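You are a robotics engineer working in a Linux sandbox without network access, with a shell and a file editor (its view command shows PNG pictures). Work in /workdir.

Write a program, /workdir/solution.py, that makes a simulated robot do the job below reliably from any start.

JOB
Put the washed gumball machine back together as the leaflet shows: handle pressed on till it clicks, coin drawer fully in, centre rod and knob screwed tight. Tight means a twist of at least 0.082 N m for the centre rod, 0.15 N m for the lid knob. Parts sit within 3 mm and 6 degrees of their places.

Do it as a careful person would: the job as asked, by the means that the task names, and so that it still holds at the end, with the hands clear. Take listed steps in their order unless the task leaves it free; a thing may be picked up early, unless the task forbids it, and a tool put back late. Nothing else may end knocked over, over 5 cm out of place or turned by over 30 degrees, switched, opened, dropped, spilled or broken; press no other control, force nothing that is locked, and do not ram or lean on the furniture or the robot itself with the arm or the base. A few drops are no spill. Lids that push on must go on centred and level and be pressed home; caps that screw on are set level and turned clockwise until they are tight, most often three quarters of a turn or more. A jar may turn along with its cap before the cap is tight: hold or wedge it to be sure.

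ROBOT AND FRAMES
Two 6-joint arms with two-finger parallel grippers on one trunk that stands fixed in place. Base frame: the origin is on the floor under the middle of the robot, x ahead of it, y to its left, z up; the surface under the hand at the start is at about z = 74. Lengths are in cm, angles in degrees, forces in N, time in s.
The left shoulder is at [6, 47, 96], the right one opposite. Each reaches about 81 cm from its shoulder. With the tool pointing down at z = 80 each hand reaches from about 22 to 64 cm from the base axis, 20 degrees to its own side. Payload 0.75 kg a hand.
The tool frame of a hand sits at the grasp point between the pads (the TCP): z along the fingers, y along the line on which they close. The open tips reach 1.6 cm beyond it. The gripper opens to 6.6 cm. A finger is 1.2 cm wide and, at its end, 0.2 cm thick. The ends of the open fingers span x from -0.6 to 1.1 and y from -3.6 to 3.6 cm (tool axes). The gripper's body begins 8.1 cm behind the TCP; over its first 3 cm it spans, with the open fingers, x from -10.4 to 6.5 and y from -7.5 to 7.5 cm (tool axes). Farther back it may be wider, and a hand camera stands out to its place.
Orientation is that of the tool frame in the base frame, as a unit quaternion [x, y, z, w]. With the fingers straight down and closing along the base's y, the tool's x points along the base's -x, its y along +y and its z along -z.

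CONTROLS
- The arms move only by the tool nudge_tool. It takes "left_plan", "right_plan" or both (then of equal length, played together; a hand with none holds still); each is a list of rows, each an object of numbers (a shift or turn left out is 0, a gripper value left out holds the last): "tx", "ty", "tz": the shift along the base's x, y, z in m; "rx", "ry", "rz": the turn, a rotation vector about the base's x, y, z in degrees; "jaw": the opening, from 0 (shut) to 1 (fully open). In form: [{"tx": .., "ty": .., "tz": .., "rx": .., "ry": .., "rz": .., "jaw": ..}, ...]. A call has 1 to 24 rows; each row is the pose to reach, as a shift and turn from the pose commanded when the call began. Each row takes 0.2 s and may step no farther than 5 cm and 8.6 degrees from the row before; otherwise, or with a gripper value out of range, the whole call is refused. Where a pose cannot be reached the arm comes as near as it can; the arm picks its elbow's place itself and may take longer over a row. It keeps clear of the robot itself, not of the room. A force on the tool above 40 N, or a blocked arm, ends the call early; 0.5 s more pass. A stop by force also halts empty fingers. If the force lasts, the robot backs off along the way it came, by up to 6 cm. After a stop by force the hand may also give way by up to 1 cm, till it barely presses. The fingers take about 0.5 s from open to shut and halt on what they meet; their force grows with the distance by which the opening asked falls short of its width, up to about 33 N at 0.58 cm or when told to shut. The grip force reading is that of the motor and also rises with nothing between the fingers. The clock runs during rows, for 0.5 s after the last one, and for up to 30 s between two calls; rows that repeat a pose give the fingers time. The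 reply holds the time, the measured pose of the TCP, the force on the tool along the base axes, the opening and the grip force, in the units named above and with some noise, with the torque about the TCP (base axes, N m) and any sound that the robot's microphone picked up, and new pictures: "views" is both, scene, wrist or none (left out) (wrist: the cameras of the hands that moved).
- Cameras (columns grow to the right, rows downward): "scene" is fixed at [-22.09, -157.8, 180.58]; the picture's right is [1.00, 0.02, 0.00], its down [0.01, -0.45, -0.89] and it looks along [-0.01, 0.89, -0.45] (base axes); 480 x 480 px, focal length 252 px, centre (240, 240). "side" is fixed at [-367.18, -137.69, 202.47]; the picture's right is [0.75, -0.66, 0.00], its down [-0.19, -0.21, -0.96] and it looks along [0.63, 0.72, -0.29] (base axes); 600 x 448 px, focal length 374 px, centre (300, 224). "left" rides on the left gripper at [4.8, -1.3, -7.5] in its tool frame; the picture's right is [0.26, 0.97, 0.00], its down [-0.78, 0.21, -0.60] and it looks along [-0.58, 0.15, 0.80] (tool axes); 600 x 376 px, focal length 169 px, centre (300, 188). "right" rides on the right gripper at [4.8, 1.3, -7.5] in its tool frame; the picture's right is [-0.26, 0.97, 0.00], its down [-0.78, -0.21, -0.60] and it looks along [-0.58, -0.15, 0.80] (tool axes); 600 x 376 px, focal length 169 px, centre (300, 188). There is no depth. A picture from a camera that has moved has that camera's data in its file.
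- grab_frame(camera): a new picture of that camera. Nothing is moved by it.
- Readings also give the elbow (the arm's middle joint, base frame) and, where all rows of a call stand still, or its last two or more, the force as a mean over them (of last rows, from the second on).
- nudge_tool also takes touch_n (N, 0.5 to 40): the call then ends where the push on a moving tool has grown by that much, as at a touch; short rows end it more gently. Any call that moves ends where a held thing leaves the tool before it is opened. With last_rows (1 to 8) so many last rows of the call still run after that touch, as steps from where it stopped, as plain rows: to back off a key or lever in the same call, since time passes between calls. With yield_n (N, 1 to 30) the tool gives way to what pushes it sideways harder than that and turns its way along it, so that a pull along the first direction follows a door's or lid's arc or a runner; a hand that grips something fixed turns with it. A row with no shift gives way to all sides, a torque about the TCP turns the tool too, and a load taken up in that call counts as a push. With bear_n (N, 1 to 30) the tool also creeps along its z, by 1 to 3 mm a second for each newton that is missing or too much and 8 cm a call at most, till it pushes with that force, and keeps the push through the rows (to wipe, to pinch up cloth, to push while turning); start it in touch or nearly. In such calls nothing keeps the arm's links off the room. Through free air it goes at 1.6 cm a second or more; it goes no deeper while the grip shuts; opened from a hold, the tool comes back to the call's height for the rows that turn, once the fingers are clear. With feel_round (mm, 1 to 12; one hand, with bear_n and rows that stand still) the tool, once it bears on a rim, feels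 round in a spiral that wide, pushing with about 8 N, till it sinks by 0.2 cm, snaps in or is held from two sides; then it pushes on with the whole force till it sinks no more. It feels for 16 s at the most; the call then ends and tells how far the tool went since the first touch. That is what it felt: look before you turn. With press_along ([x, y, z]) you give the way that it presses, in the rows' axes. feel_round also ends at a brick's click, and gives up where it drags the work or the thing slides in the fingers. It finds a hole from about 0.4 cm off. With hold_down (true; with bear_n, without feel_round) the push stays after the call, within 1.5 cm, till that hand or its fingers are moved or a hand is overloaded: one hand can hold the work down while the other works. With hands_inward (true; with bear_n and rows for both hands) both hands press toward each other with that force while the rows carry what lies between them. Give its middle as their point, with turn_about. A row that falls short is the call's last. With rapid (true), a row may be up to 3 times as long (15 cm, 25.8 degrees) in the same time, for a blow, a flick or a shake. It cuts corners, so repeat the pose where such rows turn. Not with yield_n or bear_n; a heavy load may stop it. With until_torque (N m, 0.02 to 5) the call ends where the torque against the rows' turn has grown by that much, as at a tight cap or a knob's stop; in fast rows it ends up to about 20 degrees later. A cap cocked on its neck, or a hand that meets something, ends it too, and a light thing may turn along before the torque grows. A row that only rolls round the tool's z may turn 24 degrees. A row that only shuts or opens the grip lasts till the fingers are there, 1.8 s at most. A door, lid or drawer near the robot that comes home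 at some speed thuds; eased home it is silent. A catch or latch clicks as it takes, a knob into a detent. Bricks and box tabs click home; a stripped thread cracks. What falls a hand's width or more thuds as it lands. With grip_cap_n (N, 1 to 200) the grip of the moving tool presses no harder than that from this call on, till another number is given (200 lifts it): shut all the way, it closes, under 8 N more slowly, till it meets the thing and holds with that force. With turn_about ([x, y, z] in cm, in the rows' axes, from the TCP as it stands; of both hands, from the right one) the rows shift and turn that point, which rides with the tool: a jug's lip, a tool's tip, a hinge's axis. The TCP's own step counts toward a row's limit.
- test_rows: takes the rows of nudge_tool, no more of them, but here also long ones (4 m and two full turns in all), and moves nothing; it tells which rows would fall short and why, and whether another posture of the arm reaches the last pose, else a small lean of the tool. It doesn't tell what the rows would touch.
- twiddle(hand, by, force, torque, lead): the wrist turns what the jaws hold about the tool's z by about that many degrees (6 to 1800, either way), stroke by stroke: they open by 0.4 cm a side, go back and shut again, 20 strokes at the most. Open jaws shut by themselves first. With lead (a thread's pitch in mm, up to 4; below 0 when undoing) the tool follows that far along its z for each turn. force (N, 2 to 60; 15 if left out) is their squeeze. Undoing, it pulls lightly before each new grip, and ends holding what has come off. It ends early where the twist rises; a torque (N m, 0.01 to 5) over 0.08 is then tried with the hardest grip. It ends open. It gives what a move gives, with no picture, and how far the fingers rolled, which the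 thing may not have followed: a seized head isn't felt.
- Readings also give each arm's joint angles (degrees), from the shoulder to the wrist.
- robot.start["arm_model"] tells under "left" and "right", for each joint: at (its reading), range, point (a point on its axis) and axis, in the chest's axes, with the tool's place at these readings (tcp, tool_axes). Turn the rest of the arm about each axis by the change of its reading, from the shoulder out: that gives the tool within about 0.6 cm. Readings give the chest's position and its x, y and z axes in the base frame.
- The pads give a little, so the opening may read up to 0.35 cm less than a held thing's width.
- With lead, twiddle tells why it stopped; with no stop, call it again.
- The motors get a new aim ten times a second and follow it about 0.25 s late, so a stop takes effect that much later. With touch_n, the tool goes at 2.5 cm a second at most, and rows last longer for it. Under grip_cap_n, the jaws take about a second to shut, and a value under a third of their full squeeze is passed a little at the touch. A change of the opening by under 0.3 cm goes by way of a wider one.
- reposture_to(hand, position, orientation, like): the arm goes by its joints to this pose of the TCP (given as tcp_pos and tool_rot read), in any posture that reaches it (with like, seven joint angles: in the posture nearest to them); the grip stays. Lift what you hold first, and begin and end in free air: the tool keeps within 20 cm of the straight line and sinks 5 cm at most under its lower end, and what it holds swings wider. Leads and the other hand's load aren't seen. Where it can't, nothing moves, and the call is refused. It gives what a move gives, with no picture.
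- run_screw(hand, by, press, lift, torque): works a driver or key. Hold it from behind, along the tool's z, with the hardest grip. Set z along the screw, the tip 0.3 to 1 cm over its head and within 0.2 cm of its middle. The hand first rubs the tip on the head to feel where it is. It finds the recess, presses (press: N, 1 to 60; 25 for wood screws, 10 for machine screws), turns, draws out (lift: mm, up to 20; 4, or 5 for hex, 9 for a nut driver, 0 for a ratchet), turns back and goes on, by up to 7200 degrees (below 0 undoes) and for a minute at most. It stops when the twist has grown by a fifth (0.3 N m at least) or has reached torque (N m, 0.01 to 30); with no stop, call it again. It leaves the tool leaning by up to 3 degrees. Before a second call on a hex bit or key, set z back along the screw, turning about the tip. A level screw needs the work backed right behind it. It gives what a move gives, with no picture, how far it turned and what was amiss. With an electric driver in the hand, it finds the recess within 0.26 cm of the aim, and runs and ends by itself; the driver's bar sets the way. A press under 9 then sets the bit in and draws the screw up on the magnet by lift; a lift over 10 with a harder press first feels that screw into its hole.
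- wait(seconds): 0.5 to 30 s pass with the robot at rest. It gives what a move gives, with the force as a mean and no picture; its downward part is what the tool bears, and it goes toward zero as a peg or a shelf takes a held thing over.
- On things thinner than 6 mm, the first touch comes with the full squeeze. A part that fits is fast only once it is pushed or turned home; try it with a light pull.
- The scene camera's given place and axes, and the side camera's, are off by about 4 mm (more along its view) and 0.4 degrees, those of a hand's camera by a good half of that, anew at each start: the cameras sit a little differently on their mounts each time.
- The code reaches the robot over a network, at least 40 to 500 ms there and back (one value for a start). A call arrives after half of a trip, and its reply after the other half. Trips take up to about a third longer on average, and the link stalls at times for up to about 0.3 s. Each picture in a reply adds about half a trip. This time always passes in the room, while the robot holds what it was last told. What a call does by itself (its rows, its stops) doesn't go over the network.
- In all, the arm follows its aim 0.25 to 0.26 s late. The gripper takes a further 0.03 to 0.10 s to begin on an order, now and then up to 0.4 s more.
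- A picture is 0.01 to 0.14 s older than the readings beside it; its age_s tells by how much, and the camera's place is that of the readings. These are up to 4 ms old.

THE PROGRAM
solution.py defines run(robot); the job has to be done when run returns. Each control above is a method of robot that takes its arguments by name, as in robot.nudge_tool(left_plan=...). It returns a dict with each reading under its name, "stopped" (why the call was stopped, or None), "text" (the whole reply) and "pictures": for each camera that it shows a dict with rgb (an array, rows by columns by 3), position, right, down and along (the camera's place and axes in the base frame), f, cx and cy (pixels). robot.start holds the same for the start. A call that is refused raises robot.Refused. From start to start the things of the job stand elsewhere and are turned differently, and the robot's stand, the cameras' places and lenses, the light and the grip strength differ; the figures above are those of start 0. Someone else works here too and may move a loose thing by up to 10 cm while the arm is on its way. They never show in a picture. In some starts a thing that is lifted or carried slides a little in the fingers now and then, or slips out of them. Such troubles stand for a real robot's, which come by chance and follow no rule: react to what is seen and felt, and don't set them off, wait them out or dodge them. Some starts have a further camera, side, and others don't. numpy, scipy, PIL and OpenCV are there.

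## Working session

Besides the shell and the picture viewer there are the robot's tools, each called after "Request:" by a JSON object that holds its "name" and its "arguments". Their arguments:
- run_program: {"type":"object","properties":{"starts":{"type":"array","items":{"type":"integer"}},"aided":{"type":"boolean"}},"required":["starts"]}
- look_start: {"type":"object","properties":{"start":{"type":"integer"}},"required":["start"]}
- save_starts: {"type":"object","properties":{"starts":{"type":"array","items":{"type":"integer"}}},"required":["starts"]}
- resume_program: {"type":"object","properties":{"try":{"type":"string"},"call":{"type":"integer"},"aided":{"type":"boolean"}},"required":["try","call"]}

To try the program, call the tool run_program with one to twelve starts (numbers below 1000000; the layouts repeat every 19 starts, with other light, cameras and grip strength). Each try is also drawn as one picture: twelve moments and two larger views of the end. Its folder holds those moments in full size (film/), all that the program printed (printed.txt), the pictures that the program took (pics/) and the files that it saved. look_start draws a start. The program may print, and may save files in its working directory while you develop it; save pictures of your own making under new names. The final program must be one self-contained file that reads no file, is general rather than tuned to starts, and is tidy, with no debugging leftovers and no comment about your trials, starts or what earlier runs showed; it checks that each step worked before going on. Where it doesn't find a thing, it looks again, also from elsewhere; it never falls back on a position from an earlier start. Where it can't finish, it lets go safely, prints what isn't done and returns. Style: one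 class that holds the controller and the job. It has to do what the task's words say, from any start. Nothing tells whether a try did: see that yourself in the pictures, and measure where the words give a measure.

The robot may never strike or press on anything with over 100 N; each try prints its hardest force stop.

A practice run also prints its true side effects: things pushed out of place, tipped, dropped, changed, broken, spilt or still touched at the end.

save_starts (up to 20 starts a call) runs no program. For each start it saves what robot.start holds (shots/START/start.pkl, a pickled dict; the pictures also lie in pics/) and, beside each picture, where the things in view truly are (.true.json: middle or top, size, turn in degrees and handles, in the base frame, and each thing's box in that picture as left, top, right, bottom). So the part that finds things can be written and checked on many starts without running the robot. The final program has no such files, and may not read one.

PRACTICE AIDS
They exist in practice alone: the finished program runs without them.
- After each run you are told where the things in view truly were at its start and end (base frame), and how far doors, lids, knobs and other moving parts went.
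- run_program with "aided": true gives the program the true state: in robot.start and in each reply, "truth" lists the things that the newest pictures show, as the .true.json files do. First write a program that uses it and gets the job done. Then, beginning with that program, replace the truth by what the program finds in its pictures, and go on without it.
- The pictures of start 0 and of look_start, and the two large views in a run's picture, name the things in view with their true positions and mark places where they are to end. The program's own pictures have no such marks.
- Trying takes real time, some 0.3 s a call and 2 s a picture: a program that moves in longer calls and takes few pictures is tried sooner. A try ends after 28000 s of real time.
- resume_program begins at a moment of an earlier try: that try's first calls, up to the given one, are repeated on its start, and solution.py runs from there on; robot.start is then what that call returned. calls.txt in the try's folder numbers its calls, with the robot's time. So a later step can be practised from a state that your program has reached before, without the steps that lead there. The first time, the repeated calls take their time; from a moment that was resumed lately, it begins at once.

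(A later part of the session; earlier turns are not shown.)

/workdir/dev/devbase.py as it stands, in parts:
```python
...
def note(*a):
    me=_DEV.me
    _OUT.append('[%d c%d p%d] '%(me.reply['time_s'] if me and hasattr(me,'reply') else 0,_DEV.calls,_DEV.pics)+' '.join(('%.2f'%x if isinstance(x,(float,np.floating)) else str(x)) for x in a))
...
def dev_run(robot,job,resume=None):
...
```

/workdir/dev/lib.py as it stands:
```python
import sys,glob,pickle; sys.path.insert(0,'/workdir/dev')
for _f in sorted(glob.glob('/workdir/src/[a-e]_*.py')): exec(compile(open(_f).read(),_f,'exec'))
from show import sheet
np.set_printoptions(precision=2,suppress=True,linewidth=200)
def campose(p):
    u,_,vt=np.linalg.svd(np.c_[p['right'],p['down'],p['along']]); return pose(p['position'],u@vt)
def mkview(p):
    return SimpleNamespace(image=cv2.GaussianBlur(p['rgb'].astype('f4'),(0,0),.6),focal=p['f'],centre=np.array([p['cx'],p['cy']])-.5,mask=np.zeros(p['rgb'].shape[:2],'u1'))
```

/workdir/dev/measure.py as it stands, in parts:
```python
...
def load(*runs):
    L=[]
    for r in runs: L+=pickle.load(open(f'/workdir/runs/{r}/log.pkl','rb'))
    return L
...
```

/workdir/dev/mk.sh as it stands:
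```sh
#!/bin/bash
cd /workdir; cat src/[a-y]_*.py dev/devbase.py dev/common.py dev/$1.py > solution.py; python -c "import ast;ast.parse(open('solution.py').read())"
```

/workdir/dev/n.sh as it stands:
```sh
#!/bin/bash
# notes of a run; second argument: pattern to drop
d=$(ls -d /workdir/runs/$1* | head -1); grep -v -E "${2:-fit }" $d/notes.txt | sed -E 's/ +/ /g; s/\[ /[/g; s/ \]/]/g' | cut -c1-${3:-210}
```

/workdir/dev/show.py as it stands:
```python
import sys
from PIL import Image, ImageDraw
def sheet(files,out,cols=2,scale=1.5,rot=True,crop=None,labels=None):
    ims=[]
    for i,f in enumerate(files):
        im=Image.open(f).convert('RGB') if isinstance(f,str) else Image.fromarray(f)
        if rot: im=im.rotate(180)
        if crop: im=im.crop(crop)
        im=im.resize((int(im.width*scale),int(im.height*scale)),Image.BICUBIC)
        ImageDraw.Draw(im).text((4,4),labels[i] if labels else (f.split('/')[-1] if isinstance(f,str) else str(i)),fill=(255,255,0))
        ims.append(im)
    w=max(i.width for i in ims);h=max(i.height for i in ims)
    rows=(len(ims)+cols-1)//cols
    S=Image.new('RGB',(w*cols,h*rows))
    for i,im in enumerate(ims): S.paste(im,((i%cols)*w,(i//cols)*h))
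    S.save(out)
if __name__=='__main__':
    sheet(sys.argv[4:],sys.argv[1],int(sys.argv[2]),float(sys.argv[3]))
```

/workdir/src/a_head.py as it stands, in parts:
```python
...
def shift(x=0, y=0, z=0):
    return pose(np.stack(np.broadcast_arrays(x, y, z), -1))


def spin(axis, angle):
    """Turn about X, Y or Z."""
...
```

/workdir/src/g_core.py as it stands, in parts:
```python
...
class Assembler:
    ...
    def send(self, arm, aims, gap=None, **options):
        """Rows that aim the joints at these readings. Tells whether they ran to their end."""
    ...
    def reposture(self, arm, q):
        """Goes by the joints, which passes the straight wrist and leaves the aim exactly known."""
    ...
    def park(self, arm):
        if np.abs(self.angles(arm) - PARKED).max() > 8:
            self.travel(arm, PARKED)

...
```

View /tmp/a.png

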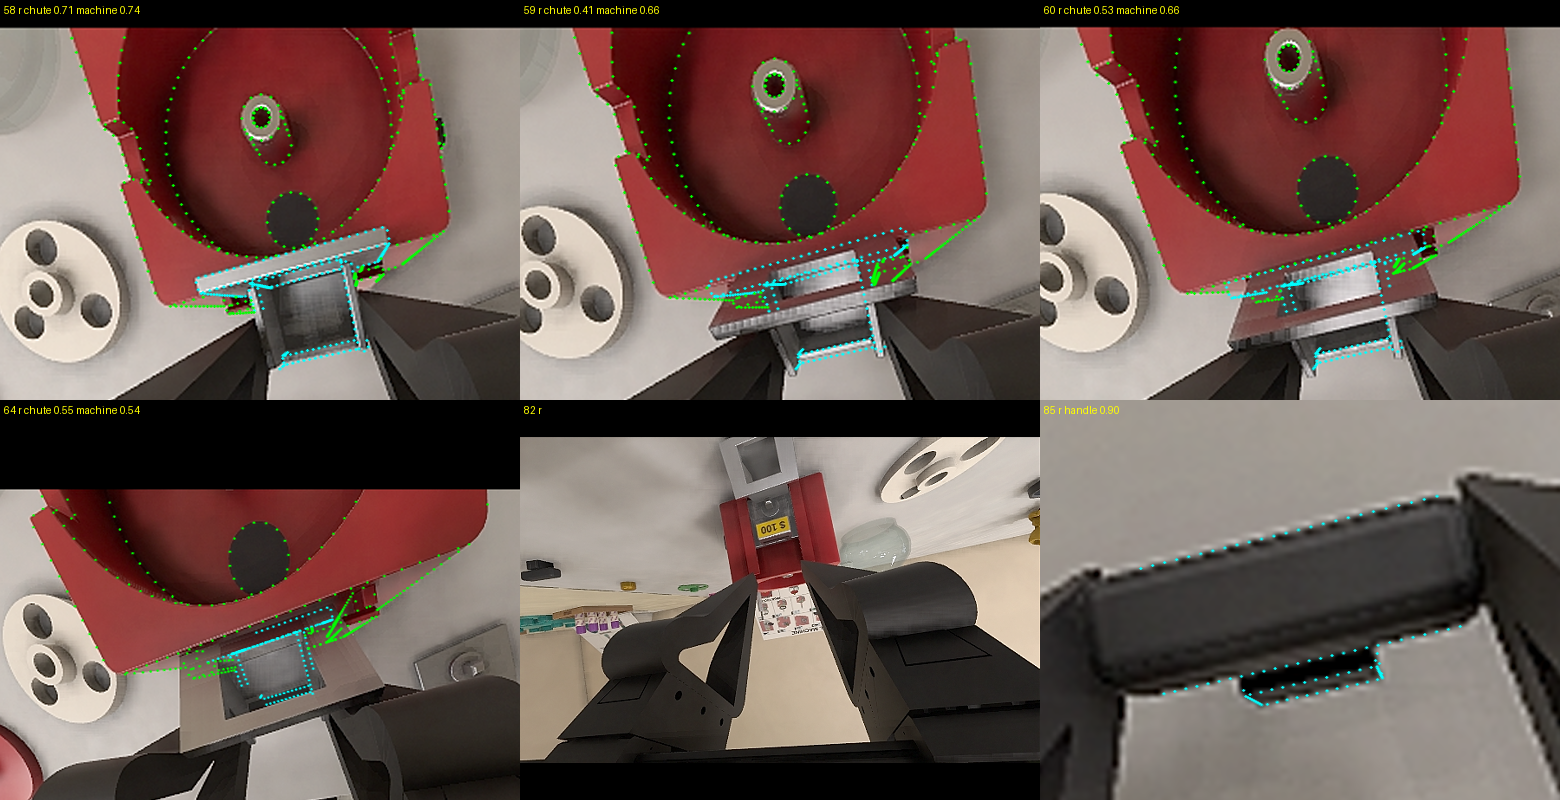

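```bash
cd /workdir && cat > dev/x3.py <<'E'
def job(me):
    me.backdrop=shift(92,0,74)@spin(Y,25); arm=me.arms['right']; me.ignored=[]
    me.park(me.arms['left']); me.reposture(arm,np.array([35,15,85,10,65,20.]))
    def ramp(d,n,rows=1,hold=2):
        d=np.array(d,float); me.send(arm,np.tile(arm.aim+np.sign(d)*1.5,(3,1))); out=[]; j=np.abs(d).argmax(); F=[]
        for k in range(n):
            me.send(arm,np.r_[np.linspace(arm.aim,arm.aim+d,rows+1)[1:],np.tile(arm.aim+d,(hold,1))]); out.append((arm.aim-arm.read)[j]); F.append(me.reply['right_contact_force'][0])
        note(j,d[j],rows,hold,np.array(out),'sd',np.std(out))
    e=np.eye(6)
    for j in (0,2,5):
        ramp(e[j]*.03,12); ramp(e[j]*.15,10); ramp(-e[j]*.6,8); ramp(e[j]*.6,8,10,2)
def run(robot): dev_run(robot,job)
E
dev/mk.sh x3
```

```text
(no output)
```

Request:
{"name": "run_program", "arguments": {"starts": [1], "aided": true}}

```text
start 1: the program ran to its end; ended at 210 s after 129 calls; force stops 0; side effects: none; picture: runs/019_start1/film.png
truly, at the start (base frame, cm): gumball machine body middle [40.5, 5.6, 78.5], turned -139.0 degrees; coin drawer middle [43.8, -11.2, 75.3], turned -169.0 degrees; gumball chute middle [55.4, 6.7, 75.7], turned 26.0 degrees; coin plate middle [29.6, -19.0, 74.8], turned 173.0 degrees; dispensing wheel middle [30.7, 28.6, 75.0], turned 9.0 degrees; baffle plate middle [52.1, -28.1, 74.7], turned 128.0 degrees; globe ring middle [59.6, 44.6, 74.8], turned -105.0 degrees; gumball globe middle [60.3, 19.7, 79.0], turned -74.0 degrees; globe lid middle [44.7, 28.4, 75.1], turned -75.0 degrees; turning handle middle [36.1, -14.9, 75.2], turned 62.0 degrees; centre rod middle [62.7, -7.6, 81.9], turned -98.0 degrees; lid knob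 middle [35.2, -34.6, 74.9], turned 117.0 degrees
truly, at the end (base frame, cm): gumball machine body middle [40.5, 5.6, 78.5], turned -139.0 degrees; coin drawer middle [43.8, -11.2, 75.3], turned -169.0 degrees; gumball chute middle [55.4, 6.7, 75.7], turned 26.0 degrees; coin plate middle [29.6, -19.0, 74.8], turned 173.0 degrees; dispensing wheel middle [30.7, 28.6, 75.0], turned 9.0 degrees; baffle plate middle [52.1, -28.1, 74.7], turned 128.0 degrees; globe ring middle [59.6, 44.6, 74.8], turned -105.0 degrees; gumball globe middle [60.3, 19.7, 79.0], turned -74.0 degrees; globe lid middle [44.7, 28.4, 75.1], turned -75.0 degrees; turning handle middle [36.1, -14.9, 75.2], turned 62.0 degrees; centre rod middle [62.7, -7.6, 81.9], turned -98.0 degrees; lid knob middle [35.2, -34.6, 74.9], turned 117.0 degrees; rod rest middle [62.7, -7.6, 75.5], turned -98.0 degrees
```

```bash
cd /workdir && dev/n.sh 019 | cut -d' ' -f4-; python - <<'E'
exec(open('/workdir/dev/lib.py').read())
wr=pickle.load(open(glob.glob('runs/019*/log.pkl')[0],'rb'))['wr']; wr=[w for w in wr if w['side']=='right']
for w in wr[1:13]: print(w['read']-wr[1]['read'],w['F'],w['M'])
E
```

```text
0 0.03 1 2 [0.11 0.04 0. 0.03 0.05 0.05 0.03 0.05 0.08 0.1 0.13 0.15] sd 0.04
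0 0.15 1 2 [0.18 0.1 0.02 0.09 0.17 0.31 0.28 0.11 0.07 0.15] sd 0.09
0 -0.60 1 2 [-0.01 -0.14 -0.33 -0.15 -0.27 -0.39 -0.17 -0.28] sd 0.11
0 0.60 10 2 [0.32 0.18 0.2 0.23 0.05 0.04 0.15 0.13] sd 0.09
2 0.03 1 2 [-0.79 -0.79 -0.78 -0.75 -0.71 -0.69 -0.71 -0.81 -0.82 -0.8 -0.78 -0.76] sd 0.04
2 0.15 1 2 [-0.5 -0.68 -0.68 -0.76 -0.67 -0.58 -0.43 -0.35 -0.52 -0.49] sd 0.12
2 -0.60 1 2 [-1.21 -1.2 -1.2 -1.14 -1.35 -1.36 -1.15 -1.34] sd 0.09
2 0.60 10 2 [-0.2 -0.37 -0.26 -0.31 -0.28 -0.28 -0.09 -0.24] sd 0.08
5 0.03 1 2 [-0.01 0.02 0.05 0.08 0.14 0.17 0.2 0.23 0.26 -0.2 -0.17 -0.14] sd 0.15
5 0.15 1 2 [0.38 0.54 0.52 0.24 0.11 0.26 0.42 0.25 -0.02 0.12] sd 0.17
5 -0.60 1 2 [-0.28 -0.36 0.24 -0.12 -0.16 -0.14 -0.35 0.35] sd 0.25
5 0.60 10 2 [0.57 0.44 0.27 0.34 0.34 0.18 0.33 0.37] sd 0.11
real 105.09 cpu 4.66
[0. 0. 0. 0. 0. 0.] [16.1, 10.7, 3.5] [-0.22, 0.4, 0.07]
[ 0.1  -0.02  0.07 -0.05 -0.07  0.1 ] [15.2, 10.7, 2.8] [-0.21, 0.36, 0.08]
[ 0.17 -0.06  0.12 -0.06 -0.09  0.19] [11.0, 6.9, -0.2] [-0.13, 0.27, 0.06]
[ 0.17 -0.08  0.12 -0.06 -0.08  0.19] [10.1, 6.3, -0.4] [-0.11, 0.24, 0.07]
[ 0.18 -0.12  0.15 -0.08 -0.1   0.19] [9.6, 5.4, -0.3] [-0.1, 0.27, 0.03]
[ 0.21 -0.23  0.3  -0.11 -0.23  0.21] [15.0, 10.7, 1.9] [-0.22, 0.38, 0.06]
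[ 0.26 -0.26  0.37 -0.13 -0.27  0.23] [15.3, 10.0, 3.7] [-0.17, 0.41, 0.07]
[ 0.28 -0.3   0.42 -0.12 -0.33  0.23] [13.9, 9.7, 2.3] [-0.19, 0.35, 0.07]
[ 0.27 -0.33  0.47 -0.12 -0.35  0.23] [12.8, 9.0, 2.2] [-0.15, 0.33, 0.09]
[ 0.28 -0.34  0.61  0.38 -0.4  -0.27] [15.1, 10.5, 3.5] [-0.33, 0.26, 0.08]
[ 0.28 -0.4   0.68  0.38 -0.43 -0.27] [9.0, 5.6, 0.5] [-0.15, 0.15, 0.0]
[ 0.29 -0.43  0.68  0.36 -0.44 -0.27] [8.3, 5.5, -0.3] [-0.14, 0.08, 0.06]
```

```bash
cd /workdir && ls && wc -l src/*.py dev/*.py && cat src/a_head.py src/b_shapes.py src/c_parts.py
```

```text
dev
pics
runs
shots
solution.py
src
start0
   109 src/a_head.py
   144 src/b_shapes.py
   132 src/c_parts.py
   126 src/d_arm.py
   144 src/e_vision.py
    57 src/f_holds.py
   414 src/g_core.py
    75 src/h_handling.py
   142 src/h_planning.py
   103 src/i_handling.py
    41 src/j_fitting.py
    39 dev/base0.py
    99 dev/base1.py
    32 dev/common.py
    73 dev/devbase.py
    27 dev/fake.py
    14 dev/fr.py
    35 dev/kin.py
     8 dev/lib.py
    26 dev/logs.py
    42 dev/m_body.py
    25 dev/m_finger.py
    24 dev/m_finger2.py
    25 dev/m_globe.py
    21 dev/m_more.py
    47 dev/m_parts.py
   103 dev/measure.py
    22 dev/pics.py
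    27 dev/plantest.py
    18 dev/show.py
     8 dev/truth.py
    20 dev/x1.py
    20 dev/x2.py
    12 dev/x3.py
    24 dev/x4.py
    15 dev/x5.py
  2293 total
"""Puts the gumball machine together, guided by part models that are fitted to the hand cameras' pictures.

Lengths are in cm and angles in degrees. A pose is a 4 x 4 matrix; most functions also take stacks of them.
"""
from itertools import product
from types import SimpleNamespace

import cv2
import numpy as np
from scipy.sparse.csgraph import dijkstra
from scipy.spatial.transform import Rotation

X, Y, Z = np.eye(3)
TABLE = 74.0


# ---------------------------------------------------------------- poses

def norm(v):
    return np.linalg.norm(v, axis=-1)


def dot(a, b):
    return (a * b).sum(-1)


def unit(v):
    return v / np.maximum(norm(v), 1e-9)[..., None]


def wrap(angle, period=360):
    return (angle + period / 2) % period - period / 2


def angle_between(a, b):
    return np.degrees(np.arccos(np.clip(dot(unit(a), unit(b)), -1, 1)))


def turn(vector):
    """Rotation matrix of a rotation vector."""
    vector = np.asarray(vector, float)
    return Rotation.from_rotvec(vector.reshape(-1, 3), degrees=True).as_matrix().reshape(vector.shape + (3,))


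def rotvec(p):
    return Rotation.from_matrix(p[..., :3, :3].reshape(-1, 3, 3)).as_rotvec(degrees=True).reshape(p.shape[:-2] + (3,))


def pose(position=(0, 0, 0), rotation=np.eye(3)):
    out = np.zeros(np.broadcast_shapes(np.shape(position)[:-1], rotation.shape[:-2]) + (4, 4))
    out[..., :3, :3], out[..., :3, 3], out[..., 3, 3] = rotation, position, 1
    return out


def shift(x=0, y=0, z=0):
    return pose(np.stack(np.broadcast_arrays(x, y, z), -1))


def spin(axis, angle):
    """Turn about X, Y or Z."""
    a, k = np.radians(angle), int(axis.argmax())
    i, j = (k + 1) % 3, (k + 2) % 3
    out = np.zeros(np.shape(a) + (4, 4))
    out[..., k, k] = out[..., 3, 3] = 1
    out[..., i, i] = out[..., j, j] = np.cos(a)
    out[..., j, i], out[..., i, j] = np.sin(a), -np.sin(a)
    return out


def inverse(p):
    back = np.swapaxes(p[..., :3, :3], -1, -2)
    return pose(-(back @ p[..., :3, 3:])[..., 0], back)


def carry(p, points):
    """Points (or one point) of a frame, as they lie when the frame has pose p."""
    points = np.asarray(points, float)
    return points @ np.swapaxes(p[..., :3, :3], -1, -2) + (p[..., :3, 3] if points.ndim == 1 or p.ndim == 2 else p[..., None, :3, 3])


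def moved(p, step):
    """The pose after a step (three shifts, three turns) in its own axes."""
    return p @ pose(step[..., :3], turn(step[..., 3:]))


def step_between(a, b):
    d = inverse(a) @ b
    return np.concatenate([d[..., :3, 3], rotvec(d)], -1)


def spread(*sigmas):
    """Covariance of a step; two values stand for all shifts and all turns."""
    return np.diag(np.repeat(sigmas, 6 // len(sigmas)) ** 2.0)


def seen_from(p, covariance):
    """Covariance of a frame's step, as the step of the frame that has pose p in it."""
    back, lever = p[:3, :3].T, np.cross(p[:3, 3], np.eye(3))
    m = np.block([[back, np.radians(back @ lever)], [np.zeros((3, 3)), back]])
    return m @ covariance @ m.T


def heading(p):
    return np.degrees(np.arctan2(p[..., 1, 0] - p[..., 0, 1], p[..., 0, 0] + p[..., 1, 1]))


def grid(*axes):
    """All combinations of the values, as one flat array for each axis."""
    return [a.ravel() for a in np.meshgrid(*axes, indexing='ij')]

# ---------------------------------------------------------------- shapes
# A shape is a pair: triangles that hide what lies behind them, and edge segments that show in a picture.
# A segment is a row of: start, end, the two face normals beside it, and its rounding.
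# A rounding below zero marks the outline of a turned surface, whose place depends on the view;
# such a row holds the surface's normal, its axis and the radii at both ends.

NO_FACES, NO_EDGES = np.zeros((0, 3, 3)), np.zeros((0, 15))
SOFT = 0.12  # an edge this round shows only where it borders the shape


def segment(a, b, n1=(0, 0, 0), n2=None, rounding=0.0, radii=(0, 0)):
    return np.r_[a, b, n1, n1 if n2 is None else n2, rounding, radii]


def join(*shapes):
    return (np.concatenate([s[0] for s in shapes]).reshape(-1, 3, 3), np.concatenate([s[1] for s in shapes]))


def placed(p, shape):
    s = shape[1].copy()
    s[:, 0:3], s[:, 3:6] = carry(p, s[:, 0:3]), carry(p, s[:, 3:6])
    s[:, 6:9], s[:, 9:12] = s[:, 6:9] @ p[:3, :3].T, s[:, 9:12] @ p[:3, :3].T
    return carry(p, shape[0]), s


def plain(shape):
    """The shape without its edges."""
    return shape[0], NO_EDGES


def wire(shape):
    """The shape's edges alone."""
    return NO_FACES, shape[1]


def lines(points, normal=(0, 0, 0), closed=False):
    points = list(points) + list(points[:1] if closed else [])
    return NO_FACES, np.array([segment(a, b, normal) for a, b in zip(points, points[1:])])


def arc(radius, z, start=0, end=360, centre=(0, 0), pieces=24):
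    a = np.radians(np.linspace(start, end, pieces + 1))
    r = radius / np.cos((a[1] - a[0]) / 2)
    return np.c_[centre[0] + r * np.cos(a), centre[1] + r * np.sin(a), np.full(len(a), z)]


def prism(corners, z0, z1, side=0.0, top=0.0, foot=0.0):
    """Upright prism over a convex, anticlockwise outline; side, top and foot round its edges."""
    low, high = (np.c_[np.array(corners, float), np.full(len(corners), z)] for z in (z0, z1))
    ahead = unit(np.roll(low, -1, 0) - low)
    out = np.cross(ahead, Z)
    faces, edges = [], []
    for i in range(len(low)):
        j = (i + 1) % len(low)
        faces += [(low[i], low[j], high[j]), (low[i], high[j], high[i])]
        if 0 < i < len(low) - 1:
            faces += [(high[0], high[i], high[j]), (low[0], low[j], low[i])]
        inset = side * (out[i] + out[i - 1]) / (1 + out[i] @ out[i - 1])
        edges.append(segment(low[i] - inset + Z * foot, high[i] - inset - Z * top, out[i], out[i - 1], side))
        for ring, up, r in ((high, Z, top), (low, -Z, foot)):
            inset = r * (out[i] + up)
            edges.append(segment(ring[i] - inset + side * ahead[i], ring[j] - inset - side * ahead[i], out[i], up, r))
    return np.array(faces), np.array(edges)


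def box(x0, x1, y0, y1, z0, z1, **rounding):
    return prism([(x0, y0), (x1, y0), (x1, y1), (x0, y1)], z0, z1, **rounding)


def lathe(profile, sides=20, crease=25):
    """Turned shape about z. The profile (radius, height) runs up the outside and down the inside."""
    profile = np.array(profile, float)
    along = unit(np.diff(profile, axis=0))
    normals = np.c_[along[:, 1], -along[:, 0]]
    a = np.linspace(0, 2 * np.pi, sides + 1)
    rings = [np.c_[r * np.cos(a), r * np.sin(a), np.full(sides + 1, z)] for r, z in profile]
    faces, edges = [], []
    for k, n in enumerate(normals):
        p, q = rings[k], rings[k + 1]
        faces += [np.stack([p[:-1], p[1:], q[1:]], 1), np.stack([p[:-1], q[1:], q[:-1]], 1)]
        if n[0] > 0.3:
            edges += [segment(p[0], q[0], (n[0], 0, n[1]), Z, r, profile[k:k + 2, 0]) for r in (-1, -2)]
    for k, (r, z) in enumerate(profile):
        before, after = normals[max(k - 1, 0)], normals[min(k, len(normals) - 1)]
        soft = SOFT * (0 < k < len(normals) and before @ after > np.cos(np.radians(crease)))
        inset = soft * unit(before + after)
        ring = arc(r - inset[0], z - inset[1], pieces=12 if r < 0.95 else 20 if r < 2.5 else 40)
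        for p, q in zip(ring, ring[1:]) if r > 0 else ():
            out = unit((p + q) * (1, 1, 0))
            edges.append(segment(p, q, out * before[0] + Z * before[1], out * after[0] + Z * after[1], soft))
    return np.concatenate(faces), np.array(edges)


def sampled(shape, spacing):
    """Model of a shape: its triangles and points along its edges."""
    faces, s = shape
    length = norm(s[:, 3:6] - s[:, 0:3])
    count = np.maximum(1, np.round(length / spacing)).astype(int) if np.isscalar(spacing) else spacing
    part = np.concatenate([(np.arange(n) + 0.5) / n for n in count])[:, None]
    s = np.repeat(s, count, 0)
    faces = faces[norm(np.cross(faces[:, 1] - faces[:, 0], faces[:, 2] - faces[:, 0])) > 1e-6]
    return dict(faces=faces, point=s[:, 0:3] + part * (s[:, 3:6] - s[:, 0:3]), along=unit(s[:, 3:6] - s[:, 0:3]),
                n1=s[:, 6:9], n2=s[:, 9:12], rounding=s[:, 12], count=count, spacing=np.repeat(length / count, count),
                radius=s[:, 13] + part[:, 0] * (s[:, 14] - s[:, 13]))


def outline(model, eye):
    """Edge points as seen from eye: place, direction, whether they face it and whether they border the shape."""
    p, t, n1, n2, r = (model[k] for k in ('point', 'along', 'n1', 'n2', 'rounding'))
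    sight = eye - p
    front1, front2 = ((n * sight).sum(1) + 1e-9 > np.maximum(r, 0) for n in (n1, n2))
    border, facing = front1 != front2, front1 | front2
    graze = unit(np.cross(t, sight))
    graze *= np.sign((graze * (n1 + n2)).sum(1))[:, None]
    out = np.where(border[:, None], graze, unit(n1 + n2))
    p, t = p + np.maximum(r, 0)[:, None] * out, t.copy()
    facing &= border | (r < SOFT)
    turned = r < 0
    if turned.any():
        axis, radial, radius = n2[turned], unit(n1[turned] - n2[turned] * dot(n1, n2)[turned, None]), model['radius'][turned]
        centre = p[turned] - radial * radius[:, None]
        rise, slope = dot(eye - centre, axis), dot(n1, n2)[turned]
        toward = eye - centre - axis * rise[:, None]
        cosine = (radius - rise * slope / np.sqrt(1 - slope ** 2)) / np.maximum(norm(toward), 1e-6)
        a = ((2 * r[turned] + 3) * np.arccos(np.clip(cosine, -1, 1)))[:, None]
        side = unit(toward) * np.cos(a) + np.cross(axis, unit(toward)) * np.sin(a)
        p[turned] = centre + side * radius[:, None]
        t[turned] = side * dot(t[turned], radial)[:, None] + axis * dot(t[turned], axis)[:, None]
        out[turned] = side * np.sqrt(1 - slope ** 2)[:, None] + axis * slope[:, None]
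        facing[turned] = border[turned] = np.abs(cosine) < 0.99
    return p, t, out, facing, border


def hidden(points, faces, slack):
    """Which points lie behind a triangle; both are in the camera's frame."""
    a, b, c = faces[:, 0], faces[:, 1], faces[:, 2]
    volume = (a * np.cross(b, c)).sum(1)
    a, b, c, volume = (v[volume < 0] for v in (a, b, c, volume))
    rays = unit(points).astype(np.float32)
    u, v, w = (rays @ np.cross(p, q).T.astype(np.float32) for p, q in ((a, b), (b, c), (c, a)))
    limit = (norm(points) - slack).astype(np.float32)[:, None]
    return ((u <= 0) & (v <= 0) & (w <= 0) & ((u + v + w) * limit < volume.astype(np.float32))).any(1)



# ---------------------------------------------------------------- the parts
# Each part's frame lies under its middle as it stands on the table. The body's front is its -y side.

def rectangle(x0, x1, y0, y1, z=0.0, normal=(0, 0, 0)):
    return lines([(x0, y0, z), (x1, y0, z), (x1, y1, z), (x0, y1, z)], normal, closed=True)


def mirrored(x0, x1, *rest, **rounding):
    return join(box(x0, x1, *rest, **rounding), box(-x1, -x0, *rest, **rounding))


def body_shape():
    half, bore, floor, notch = 5.5, 4.8, 6.2, 0.95
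    start = np.degrees(np.arcsin(notch / bore))
    rim = arc(bore, 9, start, 180 - start, pieces=12)
    inner = rim[:, :2]
    outer = inner * half / np.abs(inner).max(1)[:, None]
    outer[[0, 3, 9, 12]] = (half, notch), (half, half), (-half, half), (-half, notch)
    cut = [(x, y, z) for x in (inner[0, 0], half) for y, z in ((-notch, 9), (-notch, 8.2), (notch, 8.2), (notch, 9))]
    wall = join(*[plain(prism([inner[i], outer[i], outer[i + 1], inner[i + 1]], floor, 9)) for i in range(12)],
                plain(box(bore, half, -notch, notch, floor, 8.2)), lines(rim), lines(cut[:4]), lines(cut[4:]),
                lines([cut[3], cut[7], (half, 5.1, 9)]), lines([cut[0], cut[4], (half, -5.1, 9)]),
                lines([(-5.1, half, 9), (5.1, half, 9)]))
    sides = box(-half, half, -half, half, 0, 9, side=0.44)[1][np.arange(12) % 3 != 1]
    front, flank = spin(X, 90), spin(Z, 90) @ spin(X, 90)
    return join(plain(box(-half, half, -half, half, 0, floor)), wall, placed(spin(Z, 180), wall), (NO_FACES, sides),
                lines(arc(bore - 0.02, floor)), lines(arc(1.12, floor + 0.02, centre=(0, -3), pieces=16)),
                lathe([(0.71, floor), (0.71, 8.2), (0.31, 8.2), (0.31, 8.19)], 10),
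                placed(flank, join(rectangle(-4.02, 4.02, 3.84, 6.43, half, Z), rectangle(-2.1, 2.1, 0.6, 2.9, half, Z))),
                placed(front, rectangle(-1.3, 1.3, 1.18, 3.38, half, Z)),
                mirrored(2.6, 3.11, -6, -half, 0, 8.5), mirrored(2.1, 3.11, -6.3, -6, 0, 8.5),
                box(-2.6, 2.6, -6.3, -half, 0, 0.5))


def drawer_shape():
    return join(box(-4.05, 1.68, -1.98, 1.98, 0, 2.19, side=0.25), box(1.68, 1.94, -2.4, 2.4, 0, 2.7),
                box(1.94, 4.05, -0.56, 0.56, 0.75, 2.17, side=0.1, top=0.1, foot=0.1))


def chute_shape():
    frame = join(mirrored(1.28, 2.5, 1.12, 1.5, 0, 3.4), box(-2.5, 2.5, 1.12, 1.5, 0, 0.73),
                 box(-2.5, 2.5, 1.12, 1.5, 2.88, 3.4), box(-1.27, 1.27, -1.5, 1.12, 0.17, 0.4))
    window = join(*[placed(spin(X, 90), rectangle(-1.28, 1.28, 0.73, 2.88, -y)) for y in (1.12, 1.5)])
    return join(plain(frame), wire(box(-2.5, 2.5, 1.12, 1.5, 0, 3.4)), window,
                mirrored(1.27, 1.55, -1.5, 1.12, 0.17, 2.16), box(-1.27, 1.27, -1.5, -1.2, 0.17, 1.38))


def plate_shape():
    shaft = join(lathe([(0.9, 0.39), (0.9, 0.7), (0, 0.7)]), box(-0.3, 0.3, -0.3, 0.3, 0.7, 1.6, top=0.08))
    return join(box(-2.5, 2.5, -2.39, 2.39, 0, 0.39), box(-1.5, 1.5, 1, 2.33, 0.39, 1.68, side=0.06, top=0.06),
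                rectangle(-1.42, 1.42, 1.08, 2.3, 1.69), placed(shift(0, -0.91), shaft))


def handle_shape():
    return join(box(-1.9, 1.9, -0.54, 0.54, 1.12, 2.39, side=0.25, top=0.25, foot=0.25),
                box(-0.7, 0.7, -0.7, 0.7, 0, 1.06))


def wheel_shape():
    holes = [placed(spin(Z, a), lines(arc(1.1, 1, centre=(3, 0), pieces=14))) for a in (0, 120, 240)]
    return join(lathe([(4.6, 0), (4.6, 1), (1.39, 1), (1.39, 1.98), (0.83, 1.98), (0.83, 0)]), *holes)


def baffle_shape():
    half = join(box(4.55, 5.4, -0.85, 0.85, 0, 0.29), rectangle(-1.39, 1.39, 1.62, 3.89, 0.29))
    return join(lathe([(4.6, 0), (4.6, 0.29), (1.13, 0.29), (1.13, 1.5), (0.5, 1.5), (0.5, 0)]),
                half, placed(spin(Z, 180), half))


def rod_shape():
    return join(lathe([(0.3, 0), (0.3, 2.1)], 8), prism(carry(spin(Z, np.arange(30, 360, 60)), X * 0.7)[:, :2], 2.1, 11.45),
                lathe([(0.3, 11.45), (0.3, 13.9), (0, 14)], 8))


def rest_shape():
    return join(box(-3, 3, -3, 3, 0, 0.5), lathe([(1.59, 0.5), (1.59, 3), (0, 3)]))


def ring_shape():
    return lathe([(4.7, 0), (4.7, 0.6), (5.5, 0.6), (5.5, 1.6), (5, 1.6), (5, 0.9), (4.2, 0.9), (4.2, 0)], 32)


def globe_shape():
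    belly = lathe([(4.8, 0), (4.8, 1.1), (5.7, 2.3), (6.22, 3.5), (6.4, 4.7), (6.15, 5.9), (5.35, 7.3), (4.1, 9), (4.1, 10)],
                  crease=90)[1]
    return join((NO_FACES, belly[belly[:, 12] != 0]), lines(arc(4.8, 0, pieces=32)), lines(arc(4.1, 10, pieces=32)))


def lid_shape():
    return lathe([(4.55, 0), (4.55, 0.89), (1.32, 1.23), (1.32, 2.31), (0.39, 2.31), (0.39, 1)])


def knob_shape():
    return lathe([(1.28, 0), (1.28, 1.38), (0.85, 1.7), (0, 1.8)])


def solid(x, y, z, rounded=False):
    """Upright block, or cylinder, between the given bounds; the hands keep clear of these."""
    low, high = np.transpose([(-v, v) if np.isscalar(v) else v for v in (x, y, z)]).astype(float)
    return SimpleNamespace(middle=(low + high) / 2, half=(high - low) / 2, radius=rounded * (high[0] - low[0]) / 2)


def disc(radius, z0, z1):
    return solid(radius, radius, (z0, z1), rounded=True)


def part(title, shape, spacing, solids, seat=None, period=360):
    """Seat is the part's pose in the finished machine, period the turn after which it looks the same (0: round)."""
    return SimpleNamespace(title=title, shape=shape, spacing=spacing, model=sampled(shape, spacing), solids=solids,
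                           seat=seat, period=period, reach=norm(shape[1][:, :2]).max())


PARTS = dict(
    body=part('body', body_shape(), 0.4, [solid(5.5, 5.5, (0, 9)), solid(3.1, (-6.3, -5.5), (0, 8.5))], np.eye(4)),
    drawer=part('coin drawer', drawer_shape(), 0.2, [solid((-4.05, 1.94), 2.4, (0, 2.7)), solid((1.94, 4.05), 0.6, (0, 2.2))],
                shift(3.82, 0, 0.62)),
    chute=part('chute', chute_shape(), 0.2, [solid(2.5, (1.1, 1.5), (0, 3.4)), solid(1.55, 1.5, (0, 2.2))],
               shift(0, -7.06, 0.5)),
    plate=part('coin plate', plate_shape(), 0.2, [solid(2.5, 2.4, (0, 0.4)), solid(1.5, (-1.3, 2.4), (0, 1.7))],
               shift(0, -5.555, 6.29) @ spin(X, 90)),
    handle=part('handle', handle_shape(), 0.12, [solid(1.9, 0.7, (0, 2.4))], shift(0, -6.255, 5.38) @ spin(X, 90), 180),
    wheel=part('dispensing wheel', wheel_shape(), 0.35, [disc(4.6, 0, 1), disc(1.4, 0, 2)], shift(z=6.2), 120),
    baffle=part('baffle plate', baffle_shape(), 0.35, [disc(4.6, 0, 0.3), solid(5.4, 0.85, (0, 0.3)), disc(1.15, 0, 1.5)],
                shift(z=8.2), 180),
    rod=part('centre rod', rod_shape(), 0.25, [disc(0.7, 0, 14)], shift(z=7.6), 60),
    ring=part('globe ring', ring_shape(), 0.4, [disc(5.5, 0, 1.6)], shift(z=8.4), 0),
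    globe=part('globe', globe_shape(), 0.4, [disc(4.8, 0, 1), disc(6.4, 1, 8), disc(4.4, 8, 10)], shift(z=9.3), 0),
    lid=part('lid', lid_shape(), 0.35, [disc(4.55, 0, 1.2), disc(1.32, 0, 2.3)], shift(z=18.7), 0),
    knob=part('lid knob', knob_shape(), 0.15, [disc(1.3, 0, 1.8)], shift(z=21), 0),
    rest=part('rod rest', rest_shape(), 0.3, [solid(3, 3, (0, 0.5)), disc(1.6, 0, 3)], period=90))
```

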